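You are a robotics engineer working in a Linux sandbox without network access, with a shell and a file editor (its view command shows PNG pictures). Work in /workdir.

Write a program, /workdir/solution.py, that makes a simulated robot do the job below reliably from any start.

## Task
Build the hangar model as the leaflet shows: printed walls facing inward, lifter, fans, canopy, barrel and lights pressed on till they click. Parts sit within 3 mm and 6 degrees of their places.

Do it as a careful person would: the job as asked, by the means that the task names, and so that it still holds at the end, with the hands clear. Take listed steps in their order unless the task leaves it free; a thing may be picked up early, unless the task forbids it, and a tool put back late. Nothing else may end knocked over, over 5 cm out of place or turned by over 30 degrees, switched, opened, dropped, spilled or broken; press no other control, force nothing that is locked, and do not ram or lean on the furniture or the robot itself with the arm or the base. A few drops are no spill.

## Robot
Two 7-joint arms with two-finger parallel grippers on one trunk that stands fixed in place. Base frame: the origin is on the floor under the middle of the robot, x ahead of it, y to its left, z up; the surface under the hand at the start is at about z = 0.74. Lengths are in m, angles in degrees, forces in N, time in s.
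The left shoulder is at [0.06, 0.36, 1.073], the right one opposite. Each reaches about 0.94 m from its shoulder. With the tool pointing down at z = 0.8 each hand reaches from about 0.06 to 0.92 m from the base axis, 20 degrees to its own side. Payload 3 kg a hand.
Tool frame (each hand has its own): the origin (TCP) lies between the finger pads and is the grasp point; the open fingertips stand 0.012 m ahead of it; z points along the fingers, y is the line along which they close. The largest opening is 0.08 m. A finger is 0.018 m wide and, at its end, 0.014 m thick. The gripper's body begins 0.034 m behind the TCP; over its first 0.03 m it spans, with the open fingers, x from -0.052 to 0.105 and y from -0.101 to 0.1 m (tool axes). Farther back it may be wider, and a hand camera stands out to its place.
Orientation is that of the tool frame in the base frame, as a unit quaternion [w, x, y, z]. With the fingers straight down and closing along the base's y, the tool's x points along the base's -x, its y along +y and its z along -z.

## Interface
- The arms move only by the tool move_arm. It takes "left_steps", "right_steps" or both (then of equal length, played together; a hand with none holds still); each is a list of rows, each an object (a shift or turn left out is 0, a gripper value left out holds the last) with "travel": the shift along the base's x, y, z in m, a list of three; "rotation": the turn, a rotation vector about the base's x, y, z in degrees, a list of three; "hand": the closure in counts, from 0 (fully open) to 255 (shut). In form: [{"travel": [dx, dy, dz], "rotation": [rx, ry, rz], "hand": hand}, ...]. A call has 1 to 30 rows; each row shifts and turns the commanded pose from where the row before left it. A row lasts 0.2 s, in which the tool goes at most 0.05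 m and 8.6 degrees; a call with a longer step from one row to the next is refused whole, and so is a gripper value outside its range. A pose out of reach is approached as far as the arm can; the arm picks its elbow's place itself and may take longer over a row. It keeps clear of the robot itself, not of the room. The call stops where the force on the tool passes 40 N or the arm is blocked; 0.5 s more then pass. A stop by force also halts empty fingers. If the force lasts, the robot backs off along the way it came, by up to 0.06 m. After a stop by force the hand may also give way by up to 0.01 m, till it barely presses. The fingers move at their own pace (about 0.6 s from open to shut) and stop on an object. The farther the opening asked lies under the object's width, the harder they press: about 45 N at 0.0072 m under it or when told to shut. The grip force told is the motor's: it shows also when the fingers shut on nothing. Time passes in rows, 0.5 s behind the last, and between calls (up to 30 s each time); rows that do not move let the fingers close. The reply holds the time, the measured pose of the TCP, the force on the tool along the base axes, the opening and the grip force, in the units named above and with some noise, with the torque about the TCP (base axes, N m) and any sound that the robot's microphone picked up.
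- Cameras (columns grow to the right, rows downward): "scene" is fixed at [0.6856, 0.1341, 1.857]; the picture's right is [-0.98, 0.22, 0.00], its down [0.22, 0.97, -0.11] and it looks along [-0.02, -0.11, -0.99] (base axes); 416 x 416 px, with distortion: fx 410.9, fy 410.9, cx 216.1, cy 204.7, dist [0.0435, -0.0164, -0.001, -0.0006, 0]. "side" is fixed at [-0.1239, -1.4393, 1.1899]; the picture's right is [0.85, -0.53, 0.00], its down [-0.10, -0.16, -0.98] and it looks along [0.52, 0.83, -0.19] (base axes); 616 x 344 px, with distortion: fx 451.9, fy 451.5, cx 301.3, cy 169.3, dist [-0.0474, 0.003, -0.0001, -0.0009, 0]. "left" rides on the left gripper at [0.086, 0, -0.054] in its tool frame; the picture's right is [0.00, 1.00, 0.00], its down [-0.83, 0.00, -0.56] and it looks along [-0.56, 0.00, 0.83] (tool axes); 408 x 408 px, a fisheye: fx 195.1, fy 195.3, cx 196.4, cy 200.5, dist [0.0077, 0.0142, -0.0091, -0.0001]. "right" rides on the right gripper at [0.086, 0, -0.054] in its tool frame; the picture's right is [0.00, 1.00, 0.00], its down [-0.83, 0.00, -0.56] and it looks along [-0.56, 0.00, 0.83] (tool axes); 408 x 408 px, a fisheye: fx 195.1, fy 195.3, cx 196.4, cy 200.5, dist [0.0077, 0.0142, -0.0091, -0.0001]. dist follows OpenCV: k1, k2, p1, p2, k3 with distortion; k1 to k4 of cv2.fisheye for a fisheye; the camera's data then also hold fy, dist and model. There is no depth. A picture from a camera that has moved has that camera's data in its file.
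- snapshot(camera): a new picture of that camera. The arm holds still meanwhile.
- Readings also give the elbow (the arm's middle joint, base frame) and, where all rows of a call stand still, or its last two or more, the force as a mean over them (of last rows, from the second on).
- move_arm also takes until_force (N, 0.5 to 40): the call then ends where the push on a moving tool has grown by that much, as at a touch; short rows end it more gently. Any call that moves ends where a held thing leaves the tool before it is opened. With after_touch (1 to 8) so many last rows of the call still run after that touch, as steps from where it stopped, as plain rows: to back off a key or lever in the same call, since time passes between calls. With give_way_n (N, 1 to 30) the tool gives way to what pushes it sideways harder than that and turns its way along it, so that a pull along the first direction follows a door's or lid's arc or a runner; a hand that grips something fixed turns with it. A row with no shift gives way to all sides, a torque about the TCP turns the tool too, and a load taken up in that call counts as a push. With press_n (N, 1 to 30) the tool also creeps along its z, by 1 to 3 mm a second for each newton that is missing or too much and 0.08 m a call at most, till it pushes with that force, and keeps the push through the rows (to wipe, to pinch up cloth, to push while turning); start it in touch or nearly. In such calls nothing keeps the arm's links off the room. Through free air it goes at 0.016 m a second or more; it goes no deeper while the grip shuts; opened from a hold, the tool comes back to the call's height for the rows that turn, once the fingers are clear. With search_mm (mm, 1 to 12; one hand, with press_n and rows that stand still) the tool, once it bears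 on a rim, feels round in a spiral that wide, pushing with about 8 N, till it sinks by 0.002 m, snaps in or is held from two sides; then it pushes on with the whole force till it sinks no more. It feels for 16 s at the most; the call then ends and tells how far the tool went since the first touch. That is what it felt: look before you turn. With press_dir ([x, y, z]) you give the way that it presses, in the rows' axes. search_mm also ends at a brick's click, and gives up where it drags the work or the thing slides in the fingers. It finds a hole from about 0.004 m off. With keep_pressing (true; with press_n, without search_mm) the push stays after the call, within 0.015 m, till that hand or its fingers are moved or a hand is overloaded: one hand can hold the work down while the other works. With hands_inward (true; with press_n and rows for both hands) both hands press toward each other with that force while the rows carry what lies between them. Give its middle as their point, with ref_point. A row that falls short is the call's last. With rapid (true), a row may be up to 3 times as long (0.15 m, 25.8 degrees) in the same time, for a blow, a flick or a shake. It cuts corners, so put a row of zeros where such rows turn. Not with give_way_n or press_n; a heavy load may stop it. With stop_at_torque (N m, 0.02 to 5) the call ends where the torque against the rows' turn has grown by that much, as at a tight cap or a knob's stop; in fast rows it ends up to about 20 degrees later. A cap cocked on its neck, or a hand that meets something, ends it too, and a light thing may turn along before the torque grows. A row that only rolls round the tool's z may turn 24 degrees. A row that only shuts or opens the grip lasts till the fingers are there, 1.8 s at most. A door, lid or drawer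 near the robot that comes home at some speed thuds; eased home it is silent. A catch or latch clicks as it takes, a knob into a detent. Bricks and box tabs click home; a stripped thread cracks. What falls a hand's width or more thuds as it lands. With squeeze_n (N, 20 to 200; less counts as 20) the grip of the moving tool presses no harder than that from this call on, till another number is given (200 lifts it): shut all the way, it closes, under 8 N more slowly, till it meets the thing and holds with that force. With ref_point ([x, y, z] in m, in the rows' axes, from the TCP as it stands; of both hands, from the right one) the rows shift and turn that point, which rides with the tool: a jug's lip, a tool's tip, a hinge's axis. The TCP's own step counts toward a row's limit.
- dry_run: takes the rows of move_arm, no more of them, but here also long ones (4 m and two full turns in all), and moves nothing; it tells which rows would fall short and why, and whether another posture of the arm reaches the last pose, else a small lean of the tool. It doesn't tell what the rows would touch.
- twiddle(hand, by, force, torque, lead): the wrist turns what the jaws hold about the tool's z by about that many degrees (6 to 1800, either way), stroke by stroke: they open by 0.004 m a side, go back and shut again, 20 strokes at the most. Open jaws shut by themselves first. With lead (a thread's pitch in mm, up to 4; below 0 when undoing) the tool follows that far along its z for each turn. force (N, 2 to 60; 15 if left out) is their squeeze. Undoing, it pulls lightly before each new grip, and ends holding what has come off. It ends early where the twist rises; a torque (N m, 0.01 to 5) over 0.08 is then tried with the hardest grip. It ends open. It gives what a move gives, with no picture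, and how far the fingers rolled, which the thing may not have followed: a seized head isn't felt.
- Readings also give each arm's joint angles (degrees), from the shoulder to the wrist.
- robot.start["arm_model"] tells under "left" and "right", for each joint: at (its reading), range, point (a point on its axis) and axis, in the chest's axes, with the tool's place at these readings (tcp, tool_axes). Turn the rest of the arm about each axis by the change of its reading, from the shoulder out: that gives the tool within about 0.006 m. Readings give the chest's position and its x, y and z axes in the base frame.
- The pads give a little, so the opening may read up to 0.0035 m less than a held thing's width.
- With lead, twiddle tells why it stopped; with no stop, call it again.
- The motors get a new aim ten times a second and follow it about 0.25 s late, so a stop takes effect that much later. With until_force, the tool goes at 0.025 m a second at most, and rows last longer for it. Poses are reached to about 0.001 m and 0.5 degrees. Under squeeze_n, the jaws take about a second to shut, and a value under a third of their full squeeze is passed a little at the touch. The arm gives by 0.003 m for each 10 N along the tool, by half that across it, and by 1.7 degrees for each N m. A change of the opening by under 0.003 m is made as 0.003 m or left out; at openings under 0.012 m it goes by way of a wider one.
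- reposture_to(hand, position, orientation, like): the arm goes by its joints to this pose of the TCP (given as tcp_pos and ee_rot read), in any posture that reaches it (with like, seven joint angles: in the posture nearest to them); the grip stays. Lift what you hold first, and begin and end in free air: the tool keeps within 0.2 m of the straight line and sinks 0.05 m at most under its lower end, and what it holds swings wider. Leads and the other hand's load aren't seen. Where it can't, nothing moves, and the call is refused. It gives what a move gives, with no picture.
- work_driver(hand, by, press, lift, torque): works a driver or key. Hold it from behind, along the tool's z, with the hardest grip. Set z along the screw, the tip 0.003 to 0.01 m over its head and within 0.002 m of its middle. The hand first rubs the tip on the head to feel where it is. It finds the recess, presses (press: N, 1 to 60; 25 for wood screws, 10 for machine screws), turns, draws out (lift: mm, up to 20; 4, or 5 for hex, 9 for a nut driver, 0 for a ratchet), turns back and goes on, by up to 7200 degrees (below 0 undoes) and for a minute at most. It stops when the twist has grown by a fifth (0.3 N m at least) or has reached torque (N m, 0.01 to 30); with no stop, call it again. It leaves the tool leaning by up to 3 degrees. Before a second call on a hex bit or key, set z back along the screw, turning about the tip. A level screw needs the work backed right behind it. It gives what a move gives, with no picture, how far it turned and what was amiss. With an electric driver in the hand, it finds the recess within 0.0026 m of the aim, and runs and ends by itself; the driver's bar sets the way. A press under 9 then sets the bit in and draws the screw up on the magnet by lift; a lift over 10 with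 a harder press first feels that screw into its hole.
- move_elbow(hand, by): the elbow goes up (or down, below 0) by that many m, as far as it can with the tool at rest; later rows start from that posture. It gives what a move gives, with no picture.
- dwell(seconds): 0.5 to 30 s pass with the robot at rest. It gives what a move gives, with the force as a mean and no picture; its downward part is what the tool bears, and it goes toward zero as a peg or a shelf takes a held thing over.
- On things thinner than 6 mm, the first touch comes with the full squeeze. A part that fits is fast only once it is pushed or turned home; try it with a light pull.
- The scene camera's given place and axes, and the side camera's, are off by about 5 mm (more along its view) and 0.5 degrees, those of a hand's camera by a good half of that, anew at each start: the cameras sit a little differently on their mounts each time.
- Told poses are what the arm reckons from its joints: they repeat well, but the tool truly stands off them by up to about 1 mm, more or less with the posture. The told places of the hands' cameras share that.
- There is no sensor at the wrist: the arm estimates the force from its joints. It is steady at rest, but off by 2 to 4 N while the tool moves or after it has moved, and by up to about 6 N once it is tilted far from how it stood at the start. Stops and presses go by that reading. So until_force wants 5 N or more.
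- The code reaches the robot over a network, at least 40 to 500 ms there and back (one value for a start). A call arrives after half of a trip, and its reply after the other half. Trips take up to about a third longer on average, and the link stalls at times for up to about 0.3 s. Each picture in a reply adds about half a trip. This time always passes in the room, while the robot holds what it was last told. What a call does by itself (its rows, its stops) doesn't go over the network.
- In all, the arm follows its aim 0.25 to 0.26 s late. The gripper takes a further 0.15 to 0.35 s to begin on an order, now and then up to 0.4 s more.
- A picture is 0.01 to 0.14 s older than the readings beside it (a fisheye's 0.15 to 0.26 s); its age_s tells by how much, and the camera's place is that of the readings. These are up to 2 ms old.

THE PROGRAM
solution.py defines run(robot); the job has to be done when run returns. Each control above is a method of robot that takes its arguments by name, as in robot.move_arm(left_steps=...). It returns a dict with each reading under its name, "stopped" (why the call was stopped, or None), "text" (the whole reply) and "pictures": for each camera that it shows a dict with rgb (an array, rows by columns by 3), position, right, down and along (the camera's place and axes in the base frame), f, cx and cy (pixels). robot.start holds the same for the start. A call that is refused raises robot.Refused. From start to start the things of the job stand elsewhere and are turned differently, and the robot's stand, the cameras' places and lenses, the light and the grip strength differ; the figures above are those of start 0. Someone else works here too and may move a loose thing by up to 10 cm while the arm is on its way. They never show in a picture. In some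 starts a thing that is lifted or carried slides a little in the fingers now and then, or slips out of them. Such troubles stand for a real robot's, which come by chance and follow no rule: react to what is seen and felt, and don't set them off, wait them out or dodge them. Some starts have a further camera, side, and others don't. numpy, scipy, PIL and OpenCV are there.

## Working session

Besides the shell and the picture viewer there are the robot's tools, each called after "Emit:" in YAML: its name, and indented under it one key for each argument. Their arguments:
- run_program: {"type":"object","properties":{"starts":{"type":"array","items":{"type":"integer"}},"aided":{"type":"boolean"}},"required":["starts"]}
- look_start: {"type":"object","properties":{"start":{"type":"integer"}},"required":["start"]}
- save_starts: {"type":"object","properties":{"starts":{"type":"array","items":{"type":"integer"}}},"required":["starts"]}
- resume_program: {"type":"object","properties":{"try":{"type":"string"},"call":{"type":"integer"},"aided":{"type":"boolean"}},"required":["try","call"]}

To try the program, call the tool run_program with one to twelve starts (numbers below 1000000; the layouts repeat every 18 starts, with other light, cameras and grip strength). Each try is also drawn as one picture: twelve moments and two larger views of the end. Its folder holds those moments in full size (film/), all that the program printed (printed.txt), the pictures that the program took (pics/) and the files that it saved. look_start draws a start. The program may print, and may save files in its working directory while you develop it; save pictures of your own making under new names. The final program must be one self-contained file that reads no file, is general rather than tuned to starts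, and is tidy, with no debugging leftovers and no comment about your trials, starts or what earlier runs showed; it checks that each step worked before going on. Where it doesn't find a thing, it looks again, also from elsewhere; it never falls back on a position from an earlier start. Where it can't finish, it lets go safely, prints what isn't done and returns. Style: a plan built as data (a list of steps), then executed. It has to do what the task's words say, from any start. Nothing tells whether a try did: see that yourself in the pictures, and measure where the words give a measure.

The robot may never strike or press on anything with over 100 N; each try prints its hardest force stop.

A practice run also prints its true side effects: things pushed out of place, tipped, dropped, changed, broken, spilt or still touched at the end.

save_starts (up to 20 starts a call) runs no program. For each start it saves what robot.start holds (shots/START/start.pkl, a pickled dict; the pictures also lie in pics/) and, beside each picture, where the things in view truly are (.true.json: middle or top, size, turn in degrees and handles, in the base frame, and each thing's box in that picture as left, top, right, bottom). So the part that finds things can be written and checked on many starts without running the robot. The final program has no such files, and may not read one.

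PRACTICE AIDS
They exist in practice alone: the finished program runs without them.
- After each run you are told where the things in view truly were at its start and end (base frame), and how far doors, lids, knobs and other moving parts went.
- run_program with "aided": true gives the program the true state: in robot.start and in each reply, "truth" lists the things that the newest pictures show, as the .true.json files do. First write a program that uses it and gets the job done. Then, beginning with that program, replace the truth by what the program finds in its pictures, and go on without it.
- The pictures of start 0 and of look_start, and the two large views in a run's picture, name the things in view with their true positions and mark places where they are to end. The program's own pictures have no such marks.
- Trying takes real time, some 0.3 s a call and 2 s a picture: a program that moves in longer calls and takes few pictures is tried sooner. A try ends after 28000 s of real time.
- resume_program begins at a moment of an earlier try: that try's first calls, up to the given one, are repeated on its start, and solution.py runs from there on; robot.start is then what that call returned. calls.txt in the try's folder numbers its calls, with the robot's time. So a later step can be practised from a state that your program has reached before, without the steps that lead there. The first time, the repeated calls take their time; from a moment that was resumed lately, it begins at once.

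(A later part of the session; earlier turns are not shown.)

```bash
cd /workdir && cat src/p4_find.py src/p5_arm.py
```

```text
# ---------------------------------------------------------------- finding the base

TABLE_Z = 0.74
PLATE_Z = TABLE_Z + 0.026


def ground_grid(xs, ys, z, cell):
    x, y = np.meshgrid(np.arange(*xs, cell), np.arange(*ys, cell), indexing="ij")
    return np.stack([x, y, np.full(x.shape, z)], -1)


def level_at(z, slack=1 * MM, lean=0.003):
    return lambda T: np.r_[(T[2, 3] - z) / slack, T[2, :2] / lean]


def peaks(image, spacing, count):
    """Flat indices of the highest local maxima above zero."""
    tops = np.flatnonzero((image >= cv2.dilate(image, np.ones((2 * spacing + 1,) * 2))) & (image > 0))
    return tops[np.argsort(-image.ravel()[tops])[:count]]


def find_base(view):
    """Finds the plate by its yellow ring and white arrow. Gives its pose, or None."""
    cell, eye = 1.5 * MM, view.pose[:3, 3]
    grid = ground_grid(eye[0] + np.array([-0.4, 0.4]), eye[1] + np.array([-0.4, 0.4]), PLATE_Z, cell)
    pixels = view.project(grid)
    yellow = np.log(sample(view.rgb, pixels) + 30) @ np.float32([0.5, 0.5, -1])
    lines = np.clip(cv2.GaussianBlur(yellow, (0, 0), 1) - cv2.GaussianBlur(yellow, (0, 0), 5), -0.05, 0.05)
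    ring = cv2.circle(np.zeros((81, 81), np.float32), (40, 40), round(RING_RADIUS * MM / cell), 1, 1)
    arrow = np.array([(88, -29, 0), (88, -19, 0), (92, -24, 0), (97, -24, 0), (92, -41, 0), (92, -7, 0)]) * MM
    for centre in grid.reshape(-1, 3)[peaks(cv2.filter2D(lines * view.framed(pixels), -1, ring), 10, 3)]:
        guesses = [pose(centre) @ turn(Z, yaw) @ pose(-np.r_[RING_CENTRE, 0] * MM) for yaw in range(360)]
        white = np.log(sample(view.rgb, view.project(np.array([apply(T, arrow) for T in guesses]))).min(-1) + 30)
        T, _ = fit_edges([view], BASE.shape, guesses[(white @ [1, 1, 1, 1, -2, -2]).argmax()],
                         level_at(PLATE_Z, 1 * MM, 0.001), (6, 4, 3))
        T, share = fit_edges([view], BASE.shape, T)
        if share > BASE_SHARE:
            return T
    return None


BASE_SHARE = 0.36


def calibrate(views, base):
    """The camera's true place on its mount, from views of the plate. Gives it with the plate's pose."""
    fits = [fit_edges([view], BASE.shape, base, reaches=(8, 6, 4, 3, 2, 1.5, 1.5)) for view in views]
    seen = [(view.pose, inverse(view.pose) @ T) for view, (T, share) in zip(views, fits) if share > BASE_SHARE]
    if len(seen) < 4:
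        return None

    def residuals(x):
        correction, T = nudged(np.eye(4), x[:6]), nudged(base, x[6:])
        misses = [twist_between(T, told @ correction @ plate) / np.repeat([0.4 * MM, 0.002], 3) for told, plate in seen]
        return np.concatenate(misses + [x[:6] / np.repeat([4 * MM, 0.008], 3), level_at(PLATE_Z)(T)])

    best = least_squares(residuals, np.zeros(12), x_scale=MM, loss="soft_l1", f_scale=2)
    return (nudged(np.eye(4), best.x[:6]), nudged(base, best.x[6:])) if np.abs(best.fun).mean() < 2 else None


# ---------------------------------------------------------------- finding the parts

@dataclass(eq=False)
class Thing:
    kind: Kind
    pose: np.ndarray
    built: bool = False

    @property
    def centre(self):
        return apply(self.pose, self.kind.shape.centre)

    @property
    def cover(self):
        return self.kind.shape, self.pose

    def overlaps(self, other):
        return other.kind.shape.distance(apply(inverse(other.pose) @ self.pose, self.kind.shape.skin)).min() < -3 * MM


class Floor:
    """The table with the level slabs that lie on it."""

    def __init__(self, slabs):
        self.slabs = [(inverse(slab.pose), slab.kind.shape.solids[0].corners.max(0), slab.pose[2, 3]) for slab in slabs]

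    def height(self, points):
        z = np.full(points.shape[:-1], TABLE_Z)
        for back, half, top in self.slabs:
            local = np.abs(apply(back, points))
            z[(local[..., 0] < half[0]) & (local[..., 1] < half[1])] = top
        return z

    def lowered(self, points, poses):
        """The poses raised or lowered till the points just touch."""
        placed, poses = apply(poses, points), poses.copy()
        poses[..., 2, 3] += (self.height(placed) - placed[..., 2]).max(-1)
        return poses

    def rests(self, shape, T):
        """How the thing may lie at about this pose: level or, across a step, leaning."""
        ground = self.height(apply(T, shape.edge))
        found = [self.lowered(shape.edge, T)]
        if np.ptp(ground) == 0:
            return found
        middle = np.average(shape.skin, 0, np.linalg.norm(shape.patch, axis=1))
        outward = unit(shape.edge[ground < ground.max()].mean(0) - shape.edge[ground == ground.max()].mean(0))
        ways = [np.zeros(3)] + [turn(Z, a)[:3, 0] for a in range(0, 360, 30)]
        for weight in (middle, middle + outward * 0.15 * shape.radius):
            T = found[0]
            for step in [3 * MM] * 6 + [1 * MM] * 4:
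                poses = np.array([swung(T, way * step / shape.radius, apply(T, middle)) for way in ways])
                poses = self.lowered(shape.edge, poses)
                T = poses[apply(poses, [weight])[:, 0, 2].argmin()]
            if all(gap(T, other)[1] > 2 for other in found):
                found.append(T)
        return found


def resting(shape, T, slack=1):
    """A prior that keeps the height, within some slack, and unless the thing leans its tilt."""
    up, height = T[2, :3], apply(T, shape.centre)[2]
    play = 1 if np.abs(up).max() > 0.9999 else 8
    spread = 0.15 * MM * np.r_[slack, [play / shape.radius / 4] * 2]
    return lambda S: np.r_[apply(S, shape.centre)[2] - height, S[:2, :3] @ up] / spread


class Witness:
    """A view's evidence for the paints of a shape, with what is known to be something else left out."""

    def __init__(self, view, covers):
        self.view, self.covers, self.mask, self.layers = view.behind(covers), covers, view.mask(covers), {}
        self.weight = 0.6 * self.mask + 0.4 * view.mask([])

    def says(self, paint, pixels):
        if paint not in self.layers:
            self.layers[paint] = cv2.merge([self.view.evidence(paint) * self.mask, self.weight])
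        return sample(self.layers[paint], pixels)


def ground_evidence(witnesses, paint, grid):
    total = 0
    for witness in witnesses:
        nearness = np.linalg.norm(grid - witness.view.pose[:3, 3], axis=-1, keepdims=True) ** -3
        total = total + nearness * witness.says(paint, witness.view.project(grid))
    return np.float32(total[..., 0] / (total[..., 1] + 1))


def paint_score(witnesses, shape, poses, count=None):
    """For each pose: the evidence summed over the shape's pixels, and the number of these pixels."""
    chosen = np.random.default_rng(0).permutation(len(shape.skin))[:count]
    total = np.zeros((len(poses), 2))
    for paint in set(shape.paint[chosen]) - {None}:
        index = chosen[shape.paint[chosen] == paint]
        for witness in witnesses:
            to_camera = np.float32(inverse(witness.view.pose) @ poses)
            points = apply(to_camera, np.float32(shape.skin[index]))
            facing = -(np.float32(shape.patch[index]) @ to_camera[:, :3, :3].swapaxes(1, 2) * points).sum(-1)
            area = np.maximum(facing, 0) * (points ** 2).sum(-1) ** -1.5 * witness.view.focal.prod()
            total += (witness.says(paint, witness.view.pixels(points)) * area[..., None]).sum(1)
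    return total.T * len(shape.skin) / len(chosen)


def spun(poses, angles, pivots, places):
    """Poses turned about upright lines through the pivots, which then go to the places."""
    moves = np.tile(np.eye(4), (len(angles), 1, 1))
    moves[:, :3, :3] = Rotation.from_rotvec(np.outer(angles, Z)).as_matrix()
    moves[:, :2, 3] = (places - (moves[:, :3, :3] @ pivots[..., None])[..., 0])[:, :2]
    return moves @ poses


def differs(kind, A, B):
    shape, angle = kind.shape, gap(A, B)[1]
    if A[:3, 2] @ B[:3, 2] > 0.9:
        angle = abs(wrapped(angle * kind.fold)) / kind.fold
    return angle > 35 or np.linalg.norm(apply(A, shape.centre) - apply(B, shape.centre)) > 0.015


def distinct(kind, poses, scores, count):
    kept = []
    for k in np.argsort(-scores)[:400]:
        if scores[k] > 0 and len(kept) < count and all(differs(kind, poses[k], T) for T in kept):
            kept.append(poses[k])
    return kept


def guesses(kind, up, witnesses, floor, grid, count, rng):
    """Poses with this axis up that fit the paints, drawn at random from where the paints show and then improved."""
    shape = kind.shape
    rest = swung(np.eye(4), swing_onto(up, Z), shape.centre)
    rest[2, 3] -= apply(rest, shape.corners)[:, 2].min()
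    skin, facing = apply(rest, shape.skin), np.where(np.isin(shape.paint, ("dark", None)), -1, unit(shape.patch) @ up)
    upward = facing > facing.max() - 0.5
    middle = apply(rest, shape.centre) * (1, 1, 0)
    foot = apply(inverse(rest), [middle] if shape.radius < 0.05 else apply(rest, shape.corners) * (1, 1, 0))
    drawn = []
    for paint in sorted(set(shape.paint[upward])):
        points = skin[upward & (shape.paint == paint)]
        cells = np.dstack([grid[..., :2], floor.height(grid) + 0.9 * points[:, 2].mean()])
        shown = np.maximum(ground_evidence(witnesses, paint, cells) + 0.3, 0) ** 2
        odds = np.float64(shown / (cv2.GaussianBlur(shown, (0, 0), 5) + 0.05)).ravel() + 1e-9
        places = rng.choice(cells.reshape(-1, 3), count * int(100 + 5 * shape.radius / MM), p=odds / odds.sum())
        drawn.append(spun(rest, rng.uniform(0, 2 * np.pi, len(places)), rng.choice(points, len(places)), places))
    poses = floor.lowered(foot, np.concatenate(drawn))
    score, area = paint_score(witnesses, shape, poses, 80)
    poses = np.array(distinct(kind, poses, score + 0.5 * area, count))
    for step in (6, 6, 4, 3, 2, 1.2, 0.8) * (len(poses) > 0):
        tries = np.repeat(poses, 24, 0)
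        noise = rng.normal(0, step * MM, (len(tries), 3)) * (np.arange(len(tries)) % 24 > 0)[:, None]
        pivots = apply(tries, [shape.centre])[:, 0]
        tries = floor.lowered(foot, spun(tries, 2 * noise[:, 2] / shape.radius, pivots, pivots + noise))
        scores = paint_score(witnesses, shape, tries, 200)[0].reshape(-1, 24)
        poses = tries[24 * np.arange(len(poses)) + scores.argmax(1)]
    return list(poses)


@dataclass
class Sighting:
    pose: np.ndarray
    paint: float
    edges: float
    merit: float = 0.0

    @property
    def quality(self):
        return self.paint + 2 * self.edges

    @property
    def sound(self):
        return self.quality > 0.85 and self.edges > 0.25


def sightings(kind, witnesses, floor, grid, count=1):
    """Up to count things of the kind on the grid. Each is a list of readings of its pose, the likeliest first."""
    shape, rng, found = kind.shape, np.random.default_rng(1), []
    poses = np.array([T for up in kind.ups for T in guesses(kind, up, witnesses, floor, grid, 6 + 4 * count, rng)])
    if not len(poses):
        return []
    score, area = paint_score(witnesses, shape, poses)
    centres, left = apply(poses, [shape.centre])[:, 0], score > 0
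    for other, T in witnesses[0].covers:
        left &= other.distance(apply(inverse(T) @ poses, shape.skin[::8])).min(1) > -3 * MM
    while left.any() and len(found) < count + 2:
        best = np.where(left, score / (area + 50), 0).argmax()
        rivals = left & (np.linalg.norm((centres - centres[best])[:, :2], axis=1) < max(0.02, 0.7 * shape.radius))
        left &= ~rivals
        sizes = [paint_score([witness], shape, poses[[best]], 200)[1, 0] for witness in witnesses]
        near = [witnesses[k] for k in np.argsort(sizes)[::-1][:3]]
        kept = distinct(kind, poses, np.where(rivals, score - 0.5 * score[rivals].max(), 0), 12)
        found.append(judged(kind, near, [rest for T in kept for rest in floor.rests(shape, T)]))
    return sorted(found, key=lambda readings: -readings[0].quality)[:count]


def socket_evidence(views, T):
    """How strongly the views show a hole in the middle of a round part's underside; below 0 where it is blank."""
    total = 0.0
    for view in views:
        facing = unit(T[:3, 3] - view.pose[:3, 3]) @ T[:3, 2]
        hole, rim = (view.colours(apply(T, np.vstack([circle(r, 0, n=12) for r in radii]) * MM)).sum(1)
                     for radii in ((0.8, 1.8), (4.5, 5.5)))
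        if facing > 0.25 and len(hole) == len(rim) == 24:
            total += facing * min(1 - np.percentile(hole, 20) / np.median(rim) - 0.1, 0.1)
    return total


def judged(kind, witnesses, poses):
    """Fits each pose to the edges and sorts the results by how well they explain the pictures."""
    shape, views = kind.shape, [witness.view for witness in witnesses]

    def reverse(T):
        return swung(T, np.pi * T[:3, 0], apply(T, shape.centre))

    if kind is PILLAR:
        poses = [T @ turn(Z, a) for T in poses for a in (range(0, 90, 15) if T[2, 2] > 0.9 else [0])]
    fits = [fit_edges(views, shape, T, resting(shape, T), (4, 3, 2, 1.5)) for T in poses]
    if kind is BARREL:
        fits = [(max(T, reverse(T), key=lambda S: socket_evidence(views, S)), share) for T, share in fits]
    elif kind.fold == ROUND:
        T = reverse(max(fits, key=lambda fit: fit[1])[0])
        fits.append(fit_edges(views, shape, T, resting(shape, T), (2, 1.5)))
    score, area = paint_score(witnesses, shape, np.array([T for T, _ in fits]))
    readings = [Sighting(T, s / (a + 1), share, 0.5 * s / (area.max() + 1) + share)
                for (T, share), s, a in zip(fits, score, area)]
    return sorted(readings, key=lambda reading: -reading.merit)


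# ---------------------------------------------------------------- the arms

DOWN = turn(Y, 180)
ROW_TRAVEL, ROW_SINK, ROW_TURN, MAX_ROWS = 0.035, 0.015, 8.0, 30
FULL_OPENING = 0.08
TOOL_LENGTH, WRIST_OFFSET, WRIST_REACH = 0.207, 0.088, 0.71
TOUCH_FORCE = 8


class Trouble(Exception):
    """Something went otherwise than planned; the step is tried again from what is seen."""


def tool_pose(position, yaw=0.0, pitch=0.0):
    """Fingers down; the camera looks toward the yaw, and the pitch swings the fingers that way."""
    return pose(position) @ turn(Z, yaw) @ turn(Y, -pitch) @ DOWN


class Arm:
    """One arm. It keeps track of the pose it was last told (aim) and of what it holds."""

    def __init__(self, robot, hand):
        self.robot, self.hand, self.side = robot, hand, SIDE[hand]
        self.reply = robot.start
        self.aim = self.tool
        chest = pose(robot.start["chest position"], np.transpose(robot.start["chest axes"]))
        self.shoulder = apply(chest, robot.start["arm_model"][hand]["point"][0])
        self.home = tool_pose(self.shoulder + (0.33, -0.02 * self.side, -0.07))
        self.mount = inverse(self.tool) @ told_camera_pose(robot.snapshot(camera=hand)["pictures"][hand])
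        self.grey = 100.0
        self.load = self.grasp = self.source = None
        self.clicks = 0

    def reading(self, name):
        return np.array(self.reply[f"{self.hand}_{name}"])

    @property
    def tool(self):
        return pose(self.reading("tcp_pos"), Rotation.from_quat(np.roll(self.reading("ee_rot"), -1)).as_matrix())

    @property
    def opening(self):
        return float(self.reading("opening"))

    def wrist(self, tools):
        """The way from the shoulder to the wrist joint."""
        z = tools[..., :3, 2]
        flange = tools[..., :3, 3] - TOOL_LENGTH * z - self.shoulder
        return flange - WRIST_OFFSET * unit(flange - z * (flange * z).sum(-1, keepdims=True))

    def joint_points(self, tool):
        return self.shoulder + self.wrist(tool) + JOINT_POINTS

    def posture(self, tools):
        """The wrist's distance from the shoulder, the tool's lean, and its yaw with the arm's own heading."""
        x, z, wrist = tools[..., :3, 0], tools[..., :3, 2], self.wrist(tools)
        ahead = heading(wrist.T)
        yaw = heading(((z - Z) * -x[..., 2:] / (1 - z[..., 2:] + 1e-9) - x).T)
        middle = ahead - 45 * self.side
        lean = np.degrees(np.arccos(np.clip(-z[..., 2], -1, 1)))
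        return np.linalg.norm(wrist, axis=-1), lean, middle + wrapped(yaw - middle), ahead

    def strain(self, tools):
        """A cost for standing at each tool pose; infinite out of reach."""
        stretch, lean, yaw, ahead = self.posture(tools)
        twist = np.abs(yaw - ahead + 45 * self.side)
        cost = stretch + np.maximum(stretch - 0.66, 0) / 0.04 + lean / 40 + np.abs(yaw - ahead) / 400
        return np.where((stretch < WRIST_REACH) & (stretch > 0.24) & (twist < 152 - lean / 2) & (lean < 56),
                        cost, np.inf)

    def between(self, A, B, travel=ROW_TRAVEL, swing=ROW_TURN):
        """Poses from A to B that turn the way the wrist can go."""
        a, b = (np.r_[T[:3, 3], swing_onto(-Z, T[:3, 2]), self.posture(T)[2]] for T in (A, B))
        angle = np.degrees(np.linalg.norm(b[3:6] - a[3:6])) + abs(b[6] - a[6])
        n = int(np.ceil(max(np.linalg.norm(b[:3] - a[:3]) / travel, angle / swing, 1)))
        return [pose(c[:3], cv2.Rodrigues(c[3:6])[0]) @ turn(Z, c[6]) @ DOWN for c in np.linspace(a, b, n + 1)[1:]]

    def rows(self, poses):
        return {f"{self.hand}_steps": [{"travel": (B[:3, 3] - A[:3, 3]).tolist(),
                                        "rotation": np.degrees(rotation_vector(B[:3, :3] @ A[:3, :3].T)).tolist()}
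                                       for A, B in zip([self.aim] + poses, poses)]}

    def can_reach(self, *waypoints):
        poses = [self.aim]
        for T in waypoints:
            poses += self.between(poses[-1], T, 0.3, 45)
        try:
            return "fall short" not in self.robot.dry_run(**self.rows(poses[1:]))["text"]
        except self.robot.Refused:
            return False

    def command(self, **arguments):
        try:
            self.reply = self.robot.move_arm(**arguments)
        except self.robot.Refused as refusal:
            raise Trouble(f"the {self.hand} arm refuses: {refusal}") from refusal
        self.clicks += any(word in str(self.reply.get("heard")) for word in ("snap", "click"))
        return self.reply["stopped"]

    def send(self, poses, **options):
        """Plays the poses. Tells why the arm stopped on the way, if it did."""
        for k in range(0, len(poses), MAX_ROWS):
            part, start = poses[k:k + MAX_ROWS], self.aim
            stopped, self.aim = self.command(**self.rows(part), **options), part[-1]
            distance, angle = gap(self.aim, self.tool)
            if stopped and "row's line" in stopped:
                way = unit(part[-1][:3, 3] - start[:3, 3])
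                self.aim = shifted(start, way * (way @ (self.tool - start)[:3, 3]))
            elif stopped or distance > 0.015 or angle > 5:
                stopped, self.aim = stopped or "it fell short", self.tool
            if gap(self.aim, self.tool)[0] > 4 * MM:
                self.aim = pose(self.tool[:3, 3], self.aim[:3, :3])
            if stopped:
                return stopped
        return None

    def move(self, *waypoints, travel=ROW_TRAVEL, **options):
        poses = [self.aim]
        for T in waypoints:
            sinking = T[2, 3] < poses[-1][2, 3] - MM
            poses += self.between(poses[-1], T, min(travel, ROW_SINK) if sinking else travel) + [T]
        stopped = self.send(poses[1:] + poses[-1:], **options)
        if stopped:
            raise Trouble(f"the {self.hand} arm: {stopped}")

    def ease(self, *waypoints):
        """A slow move close to things, which ends at a touch."""
        self.move(*waypoints, travel=3 * MM, until_force=TOUCH_FORCE + 3)

    def feel(self, shift, force=TOUCH_FORCE, travel=1.5 * MM):
        """Goes straight on till the tool meets that force. Tells whether it did."""
        stopped = self.send(self.between(self.aim, shifted(self.aim, shift), travel), until_force=force)
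        if stopped and "force" not in stopped:
            raise Trouble(f"the {self.hand} arm: {stopped}")
        return bool(stopped)

    def settle(self, goal, point=(0, 0, 0), within=0.3 * MM):
        """Comes down onto the goal again and again, making up for what the point (tool axes) missed the last time."""
        for gain in (1, 0.9, 0.6, 0.6, 0.5, 0.5, 0.5):
            roll = np.degrees(twist_between(self.tool, goal)[5])
            miss = apply(goal, point) - apply(self.tool @ turn(Z, roll), point)
            if np.linalg.norm(miss[:2]) < within and abs(roll) < within / MM and miss[2] > -MM:
                return
            aim = shifted(self.aim @ turn(Z, gain * roll), gain * miss)
            self.ease(shifted(aim, Z * 7 * MM), aim)
            within *= 1.08

    def feel_round(self):
        """Bears on a rim and circles till the held part sinks. Tells whether it seems to have."""
        stopped = self.send([self.aim] * 10, press_n=10, search_mm=2.5, press_dir=[0, 0, -1])
        self.aim = pose(self.tool[:3, 3], self.aim[:3, :3])
        return "sank" in str(stopped)

    def grip(self, opening):
        counts = int(np.clip(255 * (1 - opening / FULL_OPENING), 0, 255))
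        if self.command(**{f"{self.hand}_steps": [{"hand": counts}, {}, {}, {}]}):
            self.aim = self.tool

    def look(self):
        picture = self.robot.snapshot(camera=self.hand)["pictures"][self.hand]
        return View(picture, self.tool, self.mount, self.opening, self.grey)
```

```bash
cd /workdir && cat src/p6_plan.py src/p7_bench.py
```

```text
# ---------------------------------------------------------------- room for the hand

TABLE_HALF_WIDTH, TABLE_BEHIND, TABLE_IN_FRONT = 0.62, 0.37, 0.38


class Relief:
    """The height of everything on the table. Beyond the table's sides and back, nothing may go."""
    CELL = 1.5 * MM

    def __init__(self, middle, things):
        self.origin, self.front = middle[:2] - (0.55, TABLE_HALF_WIDTH), middle[0] - TABLE_IN_FRONT
        self.grid = ground_grid((self.origin[0], middle[0] + TABLE_BEHIND),
                                (self.origin[1], middle[1] + TABLE_HALF_WIDTH), 0, self.CELL)
        heights = np.full(self.grid.shape[:2], TABLE_Z, np.float32)
        heights[-1] = heights[:, 0] = heights[:, -1] = 2
        for thing in things:
            for solid in thing.kind.shape.solids:
                i, j = self.cells(apply(thing.pose, solid.corners))
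                patch = np.s_[max(i.min() - 1, 0):i.max() + 2, max(j.min() - 1, 0):j.max() + 2]
                normals = solid.normals @ thing.pose[:3, :3].T
                rise = np.where(np.abs(normals[:, 2]) < 1e-6, 1e-6, normals[:, 2])
                offsets = solid.offsets + self.CELL / 2 * np.linalg.norm(normals[:, :2], axis=1)
                cuts = (offsets - (self.grid[patch] - thing.pose[:3, 3]) @ normals.T) / rise
                top, bottom = cuts[..., rise > 0].min(-1), cuts[..., rise < 0].max(-1)
                heights[patch] = np.maximum(heights[patch], np.where(top > bottom, top, 0))
        self.maps = {0: heights}

    def cells(self, points):
        index = np.int32((points[..., :2] - self.origin) / self.CELL + 0.5)
        return tuple(np.clip(index[..., k], 0, self.grid.shape[k] - 1) for k in (0, 1))

    def clearance(self, points, margin):
        """How high the lowest of the points stands over all that is within the margin (mm) of it sideways."""
        if margin not in self.maps:
            size = 2 * round(margin * MM / self.CELL) + 1
            self.maps[margin] = cv2.dilate(self.maps[0], cv2.getStructuringElement(cv2.MORPH_ELLIPSE, (size, size)))
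        return (points[..., 2] - self.maps[margin][self.cells(points)]).min(-1)

    def crowding(self, tool, hold):
        """A cost for how little room the hand has here, and how far the fingers may open."""
        body = apply(tool, BODY_POINTS)
        if self.clearance(body, 3) < 3 * MM:
            return np.inf, None
        cost = 1.5 * (self.clearance(body, 7) < 5 * MM) + 0.4 * (self.clearance(body, 15) < 10 * MM)
        options = [(np.inf, None)]
        for opening in hold.openings:
            fingers, extra = apply(tool, finger_points(hold.width, opening)), 0.5 * (opening < hold.width + 10 * MM)
            free = self.clearance(fingers, 1.5)
            if free > 0.8 * MM:
                extra += 0.3 * (free < 2 * MM) + (self.clearance(fingers, 4.5) < 0.8 * MM)
                options.append((cost + extra, opening))
        return min(options, key=lambda option: option[0])


# ---------------------------------------------------------------- choosing grasps

@dataclass(eq=False)
class Hold:
    """A way to hold a kind of part: the part's pose in the tool's axes."""
    grasp: np.ndarray
    width: float
    openings: list
    cost: float


@cache
def holds_for(kind):
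    holds = []
    for grip, sign, angle, back in itertools.product(kind.grips, (1, -1), range(0, 360, 10), (0, 2.5, 5, 7, 9)):
        y, z = sign * grip.axis, -X if grip.axis[2] else -Z
        tool = pose(np.array(grip.point) * MM, np.c_[np.cross(y, z), y, z]) @ turn(Y, angle)
        tool = tool @ pose(-Z * (PAD_CENTRE + back * MM))
        if (len(kind.ups) == 1 or grip.axis[2]) and abs(wrapped(angle)) > 30:
            continue
        openings = [opening for opening in np.minimum((grip.width + np.array([16, 8])) * MM, FULL_OPENING)
                    if kind.shape.distance(apply(tool, finger_points(opening))).min() > 2.5 * MM]
        points = apply(tool, np.vstack([BODY_POINTS, finger_points((grip.width + 4) * MM)]))
        points = points[np.linalg.norm(points - kind.shape.centre, axis=1) < kind.shape.radius + 5 * MM]
        if openings and (kind.shape.distance(points) > 1 * MM).all():
            holds.append(Hold(inverse(tool), grip.width * MM, openings, grip.cost + 0.006 * back ** 2))
    return holds


@dataclass
class Stance:
    """An arm at a part: the part's pose as the hold counts it, and how far the fingers open there."""
    cost: float
    arm: Arm = None
    hold: Hold = None
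    part: np.ndarray = None
    opening: float = None

    @property
    def tool(self):
        return self.part @ inverse(self.hold.grasp)


NO_STANCE = Stance(np.inf)


@dataclass
class Transfer:
    """One carry of a part. The cost counts the carries that have to follow it, too."""
    cost: float
    pick: Stance = None
    place: Stance = None
    final: bool = False


NO_TRANSFER = Transfer(np.inf)


def cheapest(options, otherwise):
    return min(options, key=lambda option: option.cost, default=otherwise)


class Planner:
    """Finds how to bring a part to its goal, setting it down on the way to take it anew where needed."""

    def __init__(self, arms, relief, floor, kind, goal, banned):
        self.arms, self.relief, self.floor, self.kind, self.goal, self.banned = arms, relief, floor, kind, goal, banned
        self.holds = holds_for(kind)
        self.tools = np.array([inverse(hold.grasp) for hold in self.holds])
        self.finals, self.known = {}, {}

    def stance(self, arm, hold, parts):
        """The best of these equal poses of the part to hold it at."""
        tools, best = parts @ inverse(hold.grasp), NO_STANCE
        strains = arm.strain(tools) + 3 * np.abs(tools[:, 2, 1])
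        for k in np.argsort(strains):
            if strains[k] >= best.cost or abs(tools[k, 2, 1]) > 0.6:
                break
            if any(arm is other and np.less(gap(tools[k], T), (0.02, 12)).all() for other, T in self.banned):
                continue
            if self.relief.clearance(arm.joint_points(tools[k]), 15) < 5 * MM:
                continue
            crowding, opening = self.relief.crowding(tools[k], hold)
            if strains[k] + crowding < best.cost:
                best = Stance(strains[k] + crowding, arm, hold, parts[k], opening)
        return best

    def candidates(self, T):
        """The equal poses of a part at rest, and the holds that come at it from above, the most upright first."""
        if self.kind.fold == ROUND and abs(T[2, 2]) < 0.99:
            T = T @ turn(Z, heading(T[2]))
        parts = T @ self.kind.symmetries
        rising = np.einsum("pi,hij->phj", parts[:, 2, :3], self.tools[:, :3, :3])
        downward = np.where(np.abs(rising[..., 1]) < (0.1 if self.kind.fold == ROUND else 0.6), -rising[..., 2], 0)
        return parts, [self.holds[k] for k in np.argsort(-downward.max(0), kind="stable") if downward[:, k].max() > 0.55]

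    def direct(self, T):
        parts, holds = self.candidates(T)
        best = NO_TRANSFER
        for hold, arm in itertools.product(holds, self.arms):
            lean = np.degrees(np.arccos(np.clip(-hold.grasp[2, 2], -1, 1)))
            if lean > 31 or hold.cost + lean / 15 + 1 > best.cost:
                continue
            if (arm, hold) not in self.finals:
                goals = self.goal @ self.kind.symmetries[:self.kind.fold]
                self.finals[arm, hold] = self.stance(arm, hold, goals)
            place = self.finals[arm, hold]
            cost = hold.cost + lean / 15 + place.cost
            if cost + 0.4 < best.cost:
                pick = self.stance(arm, hold, parts)
                best = cheapest([best, Transfer(cost + pick.cost, pick, place, True)], None)
        return best

    def ways_down(self, hold):
        """For each side that the part can be set down on from this hold: a cost, its pose at release and at rest."""
        shape, ways = self.kind.shape, {}
        hand = apply(inverse(hold.grasp), np.vstack([HAND.corners, WRIST.corners]))
        fingers = apply(inverse(hold.grasp), finger_points(hold.width))
        closing, outward = hold.grasp[1, :3], -hold.grasp[2, :3]
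        for name, up in enumerate((Z, X, -X, Y, -Y)[:1 if len(self.kind.ups) == 1 else 5]):
            if abs(up @ closing) > 0.1 or up @ outward < 0.3:
                continue
            rest = swung(pose(-shape.centre), swing_onto(up, Z), np.zeros(3))
            for tilt in (0, 10) if self.kind is PILLAR else (0, 10, 20):
                T = swung(rest, np.radians(tilt) * unit(swing_onto(rest[:3, :3] @ outward, Z)), np.zeros(3))
                lows = [apply(T, points)[:, 2].min() for points in (shape.corners, fingers, hand)]
                drop = max(0.5 * MM, lows[0] - lows[1] + 1.2 * MM, lows[0] - lows[2] + 5.2 * MM)
                lean = np.degrees(np.arccos(min(1, T[2, :3] @ outward)))
                cost = tilt / 15 + drop / (4 * MM) + lean / 40
                if drop < 4 * MM and lean < 52 and cost < ways.get(name, [np.inf])[0]:
                    ways[name] = cost, shifted(T, Z * (drop - lows[0])), rest
        return ways

    def spots(self, near):
        """Free places to set the part down on, with room round them."""
        places, spots = self.relief.grid[150:-130:14, 100:-100:14].reshape(-1, 3).copy(), []
        places[:, 2] = self.floor.height(places)
        disc = np.vstack([circle(r, 0) for r in np.arange(2, min(self.kind.shape.radius / MM + 12, 80), 8)]) * MM
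        places = places[self.vacant(places[:, None] + disc)]
        costs = np.linalg.norm(places - near, axis=1) + np.linalg.norm(places - self.goal[:3, 3], axis=1)
        for radius in (50, 80, 110):
            costs += np.minimum(-self.relief.clearance(places[:, None] + circle(radius, 0) * MM, 15), 0.03) * 5
        for k in np.argsort(costs):
            if len(spots) < 8 and all(np.linalg.norm(places[k] - spot) > 0.1 for spot in spots):
                spots.append(places[k])
        return spots

    def vacant(self, points):
        """Whether a patch of bare table or bare mat lies under the points."""
        floor = self.floor.height(points)
        flat = np.concatenate([points[..., :2], floor[..., None]], -1)
        return ((np.ptp(floor, axis=-1) == 0) & (floor.max(-1) < PLATE_Z - 5 * MM)
                & (self.relief.clearance(flat, 7) > -MM) & (points[..., 0].min(-1) > self.relief.front))

    def by_stages(self, T, stages, spots, onward):
        """The best first carry of a way that sets the part down so many times, then goes on as onward says."""
        if not stages:
            return onward(T)
        (parts, holds), options, best = self.candidates(T), {}, NO_TRANSFER
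        for hold, arm in itertools.product(holds, self.arms):
            if hold not in self.known:
                self.known[hold] = self.ways_down(hold)
            for name, (cost, release, rest) in self.known[hold].items():
                if hold.cost + cost + 0.4 < options.get((arm, name), [np.inf])[0]:
                    pick = self.stance(arm, hold, parts)
                    if hold.cost + cost + pick.cost < options.get((arm, name), [np.inf])[0]:
                        options[arm, name] = hold.cost + cost + pick.cost, name, pick, release, rest
        for cost, name, pick, release, rest in options.values():
            for (k, spot), yaw in itertools.product(enumerate(spots), range(0, 360, 45)):
                frame = pose(spot) @ turn(Z, yaw)
                if cost + 0.1 * k + 1.4 > best.cost or not self.vacant(apply(frame @ rest, self.kind.shape.skin)):
                    continue
                place = self.stance(pick.arm, pick.hold, (frame @ release)[None])
                if cost + place.cost + 0.1 * k + 1 < best.cost:
                    key = stages, name, k, yaw % (360 // self.kind.fold) if name == 0 else yaw
                        lying = self.floor.lowered(self.kind.shape.corners, frame @ rest)
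                        self.known[key] = self.by_stages(lying, stages - 1, spots, onward).cost
                    best = cheapest([best, Transfer(cost + place.cost + 0.1 * k + self.known[key], pick, place)], None)
        return best

    def next_transfer(self, T):
        best = self.direct(T)
        if best.cost > EASY_COST and self.kind not in WALLS:
            spots = self.spots(T[:3, 3])
            best = cheapest([best, self.by_stages(T, 1, spots, self.direct)], None)
            if best.cost == np.inf:
                best = self.by_stages(T, 2, spots[:4], self.direct)
        return best

    def aside(self, T):
        """A carry that only takes the part out of the way."""
        spots = [spot for spot in self.spots(T[:3, 3]) if np.linalg.norm(spot - T[:3, 3]) > 0.15]
        return self.by_stages(T, 1, spots, lambda _: Transfer(1))

    def drag(self, T):
        """For a part with no room to be gripped: a stroke of the shut fingertips on its top, toward the open."""
        shape, best = self.kind.shape, NO_TRANSFER
        skin, tips = apply(T, shape.skin), finger_points(0)
        top = skin[skin[:, 2] > skin[:, 2].max() - MM]
        long = np.linalg.svd(top - top.mean(0), full_matrices=False)[2][0]
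        points = [top.mean(0) + long * np.ptp(top @ long) * k for k in (0, -0.35, 0.35)]
        around = np.vstack([circle(r, 0) for r in (30, 50, 70, 90)]) * MM + top.mean(0)
        for way in (turn(Z, angle)[:3, 0] * DRAG_LENGTH for angle in range(0, 360, 30)):
            if min(self.relief.clearance(skin + way * k, 0) for k in (0.2, 0.4, 0.6, 0.8, 1.1)) < -2 * MM:
                continue
            hemmed = 10 * np.mean(self.relief.clearance((around + way)[:, None], 7) < 0)
            hemmed += min(self.direct(shifted(T, way)).cost, 10)
            for (k, point), yaw, pitch, arm in itertools.product(enumerate(points), range(0, 360, 15), (0, 15, -15),
                                                                 self.arms):
                tool = tool_pose(point, yaw, pitch) @ pose(-Z * 12 * MM - X * np.sign(pitch) * 9 * MM)
                tools = np.array([shifted(tool, way * share) for share in np.linspace(0, 1, 5)])
                cost = hemmed + 0.3 * (k > 0) + arm.strain(tools).max()
                if cost < best.cost and self.relief.clearance(apply(tools, np.vstack([BODY_POINTS, tips])), 3).min() > 0.004:
                    hold = Hold(inverse(tool) @ T, 0, [0], 0)
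                    best = Transfer(cost, Stance(0, arm, hold, T, 0), Stance(0, arm, hold, shifted(T, way), 0))
        return best


EASY_COST = 4.5
DRAG_LENGTH = 0.06


# ---------------------------------------------------------------- what is where

KIT = [RAIL, HULL] + 4 * [PILLAR] + [BARREL, CANOPY] + 2 * [LIGHT] + 2 * [FAN]
PART_SHARE, HELD_SHARE = 0.33, 0.2
TOLERANCE = 3 * MM, 6


def nearest(views, point, count):
    showing = [view for view in views if view.framed(view.project(point), 15)]
    return sorted(showing, key=lambda view: np.linalg.norm(view.pose[:3, 3] - point))[:count]


def square_round(centre, half):
    return ground_grid(centre[0] + np.array([-half, half]), centre[1] + np.array([-half, half]), 0, 3 * MM)


class Bench:
    """The things on the table, as last seen."""

    def __init__(self, base):
        self.base, self.middle = Thing(BASE, base), base[:3, 3].copy()
        self.mat = self.leaflet = self.holder = None
        self.parts = []

    def things(self, *but):
        return [t for t in [self.mat, self.base, self.leaflet, self.holder] + self.parts if t and t not in but]

    @property
    def floor(self):
        return Floor([slab for slab in (self.mat, self.base) if slab])

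    @property
    def table(self):
        x, y = self.middle[:2]
        return ground_grid((x - TABLE_IN_FRONT, x + TABLE_BEHIND), (y - TABLE_HALF_WIDTH, y + TABLE_HALF_WIDTH),
                           TABLE_Z, 4 * MM)

    def relief(self, *but):
        return Relief(self.middle, self.things(*but))

    def covers(self, *but):
        return [t.cover for t in self.things(self.mat, self.base, *but)] + [(POST_SHAPE, self.base.pose)]

    def witnesses(self, views, *but):
        return [Witness(view, self.covers(*but)) for view in views]

    def move_base(self, T):
        for part in self.parts:
            if part.built:
                part.pose = T @ inverse(self.base.pose) @ part.pose
        self.base.pose = T

    def loose(self, kind):
        return [part for part in self.parts if part.kind is kind and not part.built]

    def missing(self):
        have = [thing.kind for thing in self.things()]
        return list((Counter([MAT, LEAFLET, HOLDER, *WALLS] + KIT) - Counter(have)).elements())

    def find_missing(self, views):
        self.mat = self.mat or self.find_mat(views)
        self.leaflet = self.leaflet or self.find_leaflet(views)
        if self.mat and not self.holder:
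            self.holder = self.find_holder(views)
            self.parts += self.walls_in_holder(views) if self.holder else []
        for kinds in ([RAIL], [HULL], [PILLAR], [BARREL, CANOPY, LIGHT, FAN]):
            wanted = Counter(kind for kind in self.missing() if kind in kinds)
            witnesses = self.witnesses(views) if wanted else []
            found = [(readings[0], kind) for kind, count in wanted.items()
                     for readings in sightings(kind, witnesses, self.floor, self.table, count + 1)]
            for best, kind in sorted(found, key=lambda option: -option[0].quality):
                part = Thing(kind, best.pose)
                if best.sound and kind in self.missing() and not any(map(part.overlaps, self.parts)):
                    self.parts.append(part)

    def find_mat(self, views):
        green = ground_evidence(self.witnesses(views), "green", self.table + Z * 0.01)
        centre = self.table.reshape(-1, 3)[cv2.blur(green, (200, 75), borderType=cv2.BORDER_CONSTANT).argmax()]
        guess = pose(centre + Z * 0.01) @ turn(Z, -90)
        T, share = fit_edges(views, MAT.shape, guess, level_at(guess[2, 3], 1e-5, 1e-5), (6, 4, 3, 2))
        return Thing(MAT, T) if share > 0.25 else None

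    def find_leaflet(self, views):
        """Finds the line where the paper meets the table."""
        witnesses = self.witnesses(views)
        bare = np.maximum(*(ground_evidence(witnesses, paint, self.table) for paint in ("wood", "green")))
        paper = cv2.blur(-bare, (106, 3), borderType=cv2.BORDER_CONSTANT)
        rise = np.where(self.table[..., 0] > self.middle[0] + 0.1, 1.5 * paper - np.roll(paper, 3, 0), -9)
        foot = self.table.reshape(-1, 3)[rise.argmax()] - X * 6 * MM
        return Thing(LEAFLET, pose(foot) @ turn(Z, -90))

    def find_holder(self, views):
        """Finds the wooden oblong that shows against the mat."""
        grid, witnesses, options = self.table + Z * 0.02, self.witnesses(views), []
        wood = ground_evidence(witnesses, "wood", grid) * (self.floor.height(grid) > TABLE_Z)
        for yaw in range(0, 180, 6):
            local = np.abs(apply(turn(Z, -yaw), ground_grid((-0.1, 0.101), (-0.1, 0.101), 0, 4 * MM)))
            outside = np.maximum(local[..., 0] - 0.04, local[..., 1] - 0.07)
            match = cv2.filter2D(wood, -1, np.float32(2 * (outside < 0) - 1 * (outside < 0.012)))
            options.append((match.max(), pose(grid.reshape(-1, 3)[match.argmax()] - Z * 0.01) @ turn(Z, yaw)))
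        guess = max(options, key=lambda option: option[0])[1]
        near = nearest(views, guess[:3, 3], 4)
        T, share = max((fit_edges(near, shape, guess @ pose(Y * y * MM), resting(shape, guess))
                        for shape in (FULL_HOLDER, HOLDER.shape) for y in range(-9, 10, 3)), key=lambda fit: fit[1])
        return Thing(HOLDER, T) if share > PART_SHARE else None

    def walls_in_holder(self, views):
        """Tells by the prints which wall stands in which slot, and which way it faces."""
        slots, choices = [self.holder.pose @ pose(np.array([0, y, 6]) * MM) for y in SLOTS], []
        kinds = [kind for kind in self.missing() if kind in WALLS]
        for slot in slots:
            others = [(DOOR_WALL.shape, T) for T in slots if T is not slot] + [self.holder.cover]
            near, ways = [view.behind(others) for view in views], slot @ HOLDER.symmetries
            scores = {kind: np.array([print_score(near, kind.shape, T) for T in ways]) for kind in kinds}
            choices.append({kind: (score.max(), ways[score.argmax()]) for kind, score in scores.items()})
        best = max(itertools.permutations(choices), key=lambda order: sum(c[k][0] for c, k in zip(order, kinds)))
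        return [Thing(kind, choice[kind][1]) for choice, kind in zip(best, kinds) if choice[kind][0] > 0]

    def follow(self, part, views):
        """Finds a part anew near where it was. Tells whether it did."""
        if part.kind in WALLS:
            return self.shows(part, part.pose, views)
        witnesses = self.witnesses(views, part)
        for within in (0.04, 0.16):
            found = sightings(part.kind, witnesses, self.floor, square_round(part.centre, within))
            if found and found[0][0].sound:
                part.pose = found[0][0].pose
                return True
        return False

    def review(self, views, but):
        """Follows the other loose parts that ought to show in the views and don't."""
        for part in self.parts:
            near = [view for view in nearest(views, part.centre, 3)
                    if np.linalg.norm(view.pose[:3, 3] - part.centre) < 0.25
                    and view.behind(self.covers(part)).uncovered(part.centre[None])[0]]
            if part is not but and not part.built and len(near) > 1 and not self.shows(part, part.pose, near):
                self.follow(part, views)

    def forget(self, part):
        """Drops a part from the record, so that it is searched for; with a wall, the holder and all in it."""
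        lost = [part]
        if part.kind in WALLS:
            self.holder, lost = None, [wall for kind in WALLS for wall in self.loose(kind)]
        self.parts = [other for other in self.parts if other not in lost]

    def sighting(self, part, T, views):
        shape, spread = part.kind.shape, np.repeat([0.2 * MM, 0.003], 3)
        covers, skin = self.covers(part), apply(T, shape.skin[::4])
        seen, share = fit_edges([view.behind(covers) for view in views], shape, T,
                                lambda S: twist_between(T, S) / spread)
        witnesses = [Witness(view, [cover for cover in covers if view.hidden(skin, *cover).mean() > 0.1])
                     for view in views]
        score, area = paint_score(witnesses, shape, seen[None])[:, 0]
        return Sighting(seen, score / (area + 1), share)

    def shows(self, part, T, views):
        """Whether the views bear out that the part has this pose."""
        seen = self.sighting(part, T, views)
        return seen.sound and np.less(gap(seen.pose, T), TOLERANCE).all()
```

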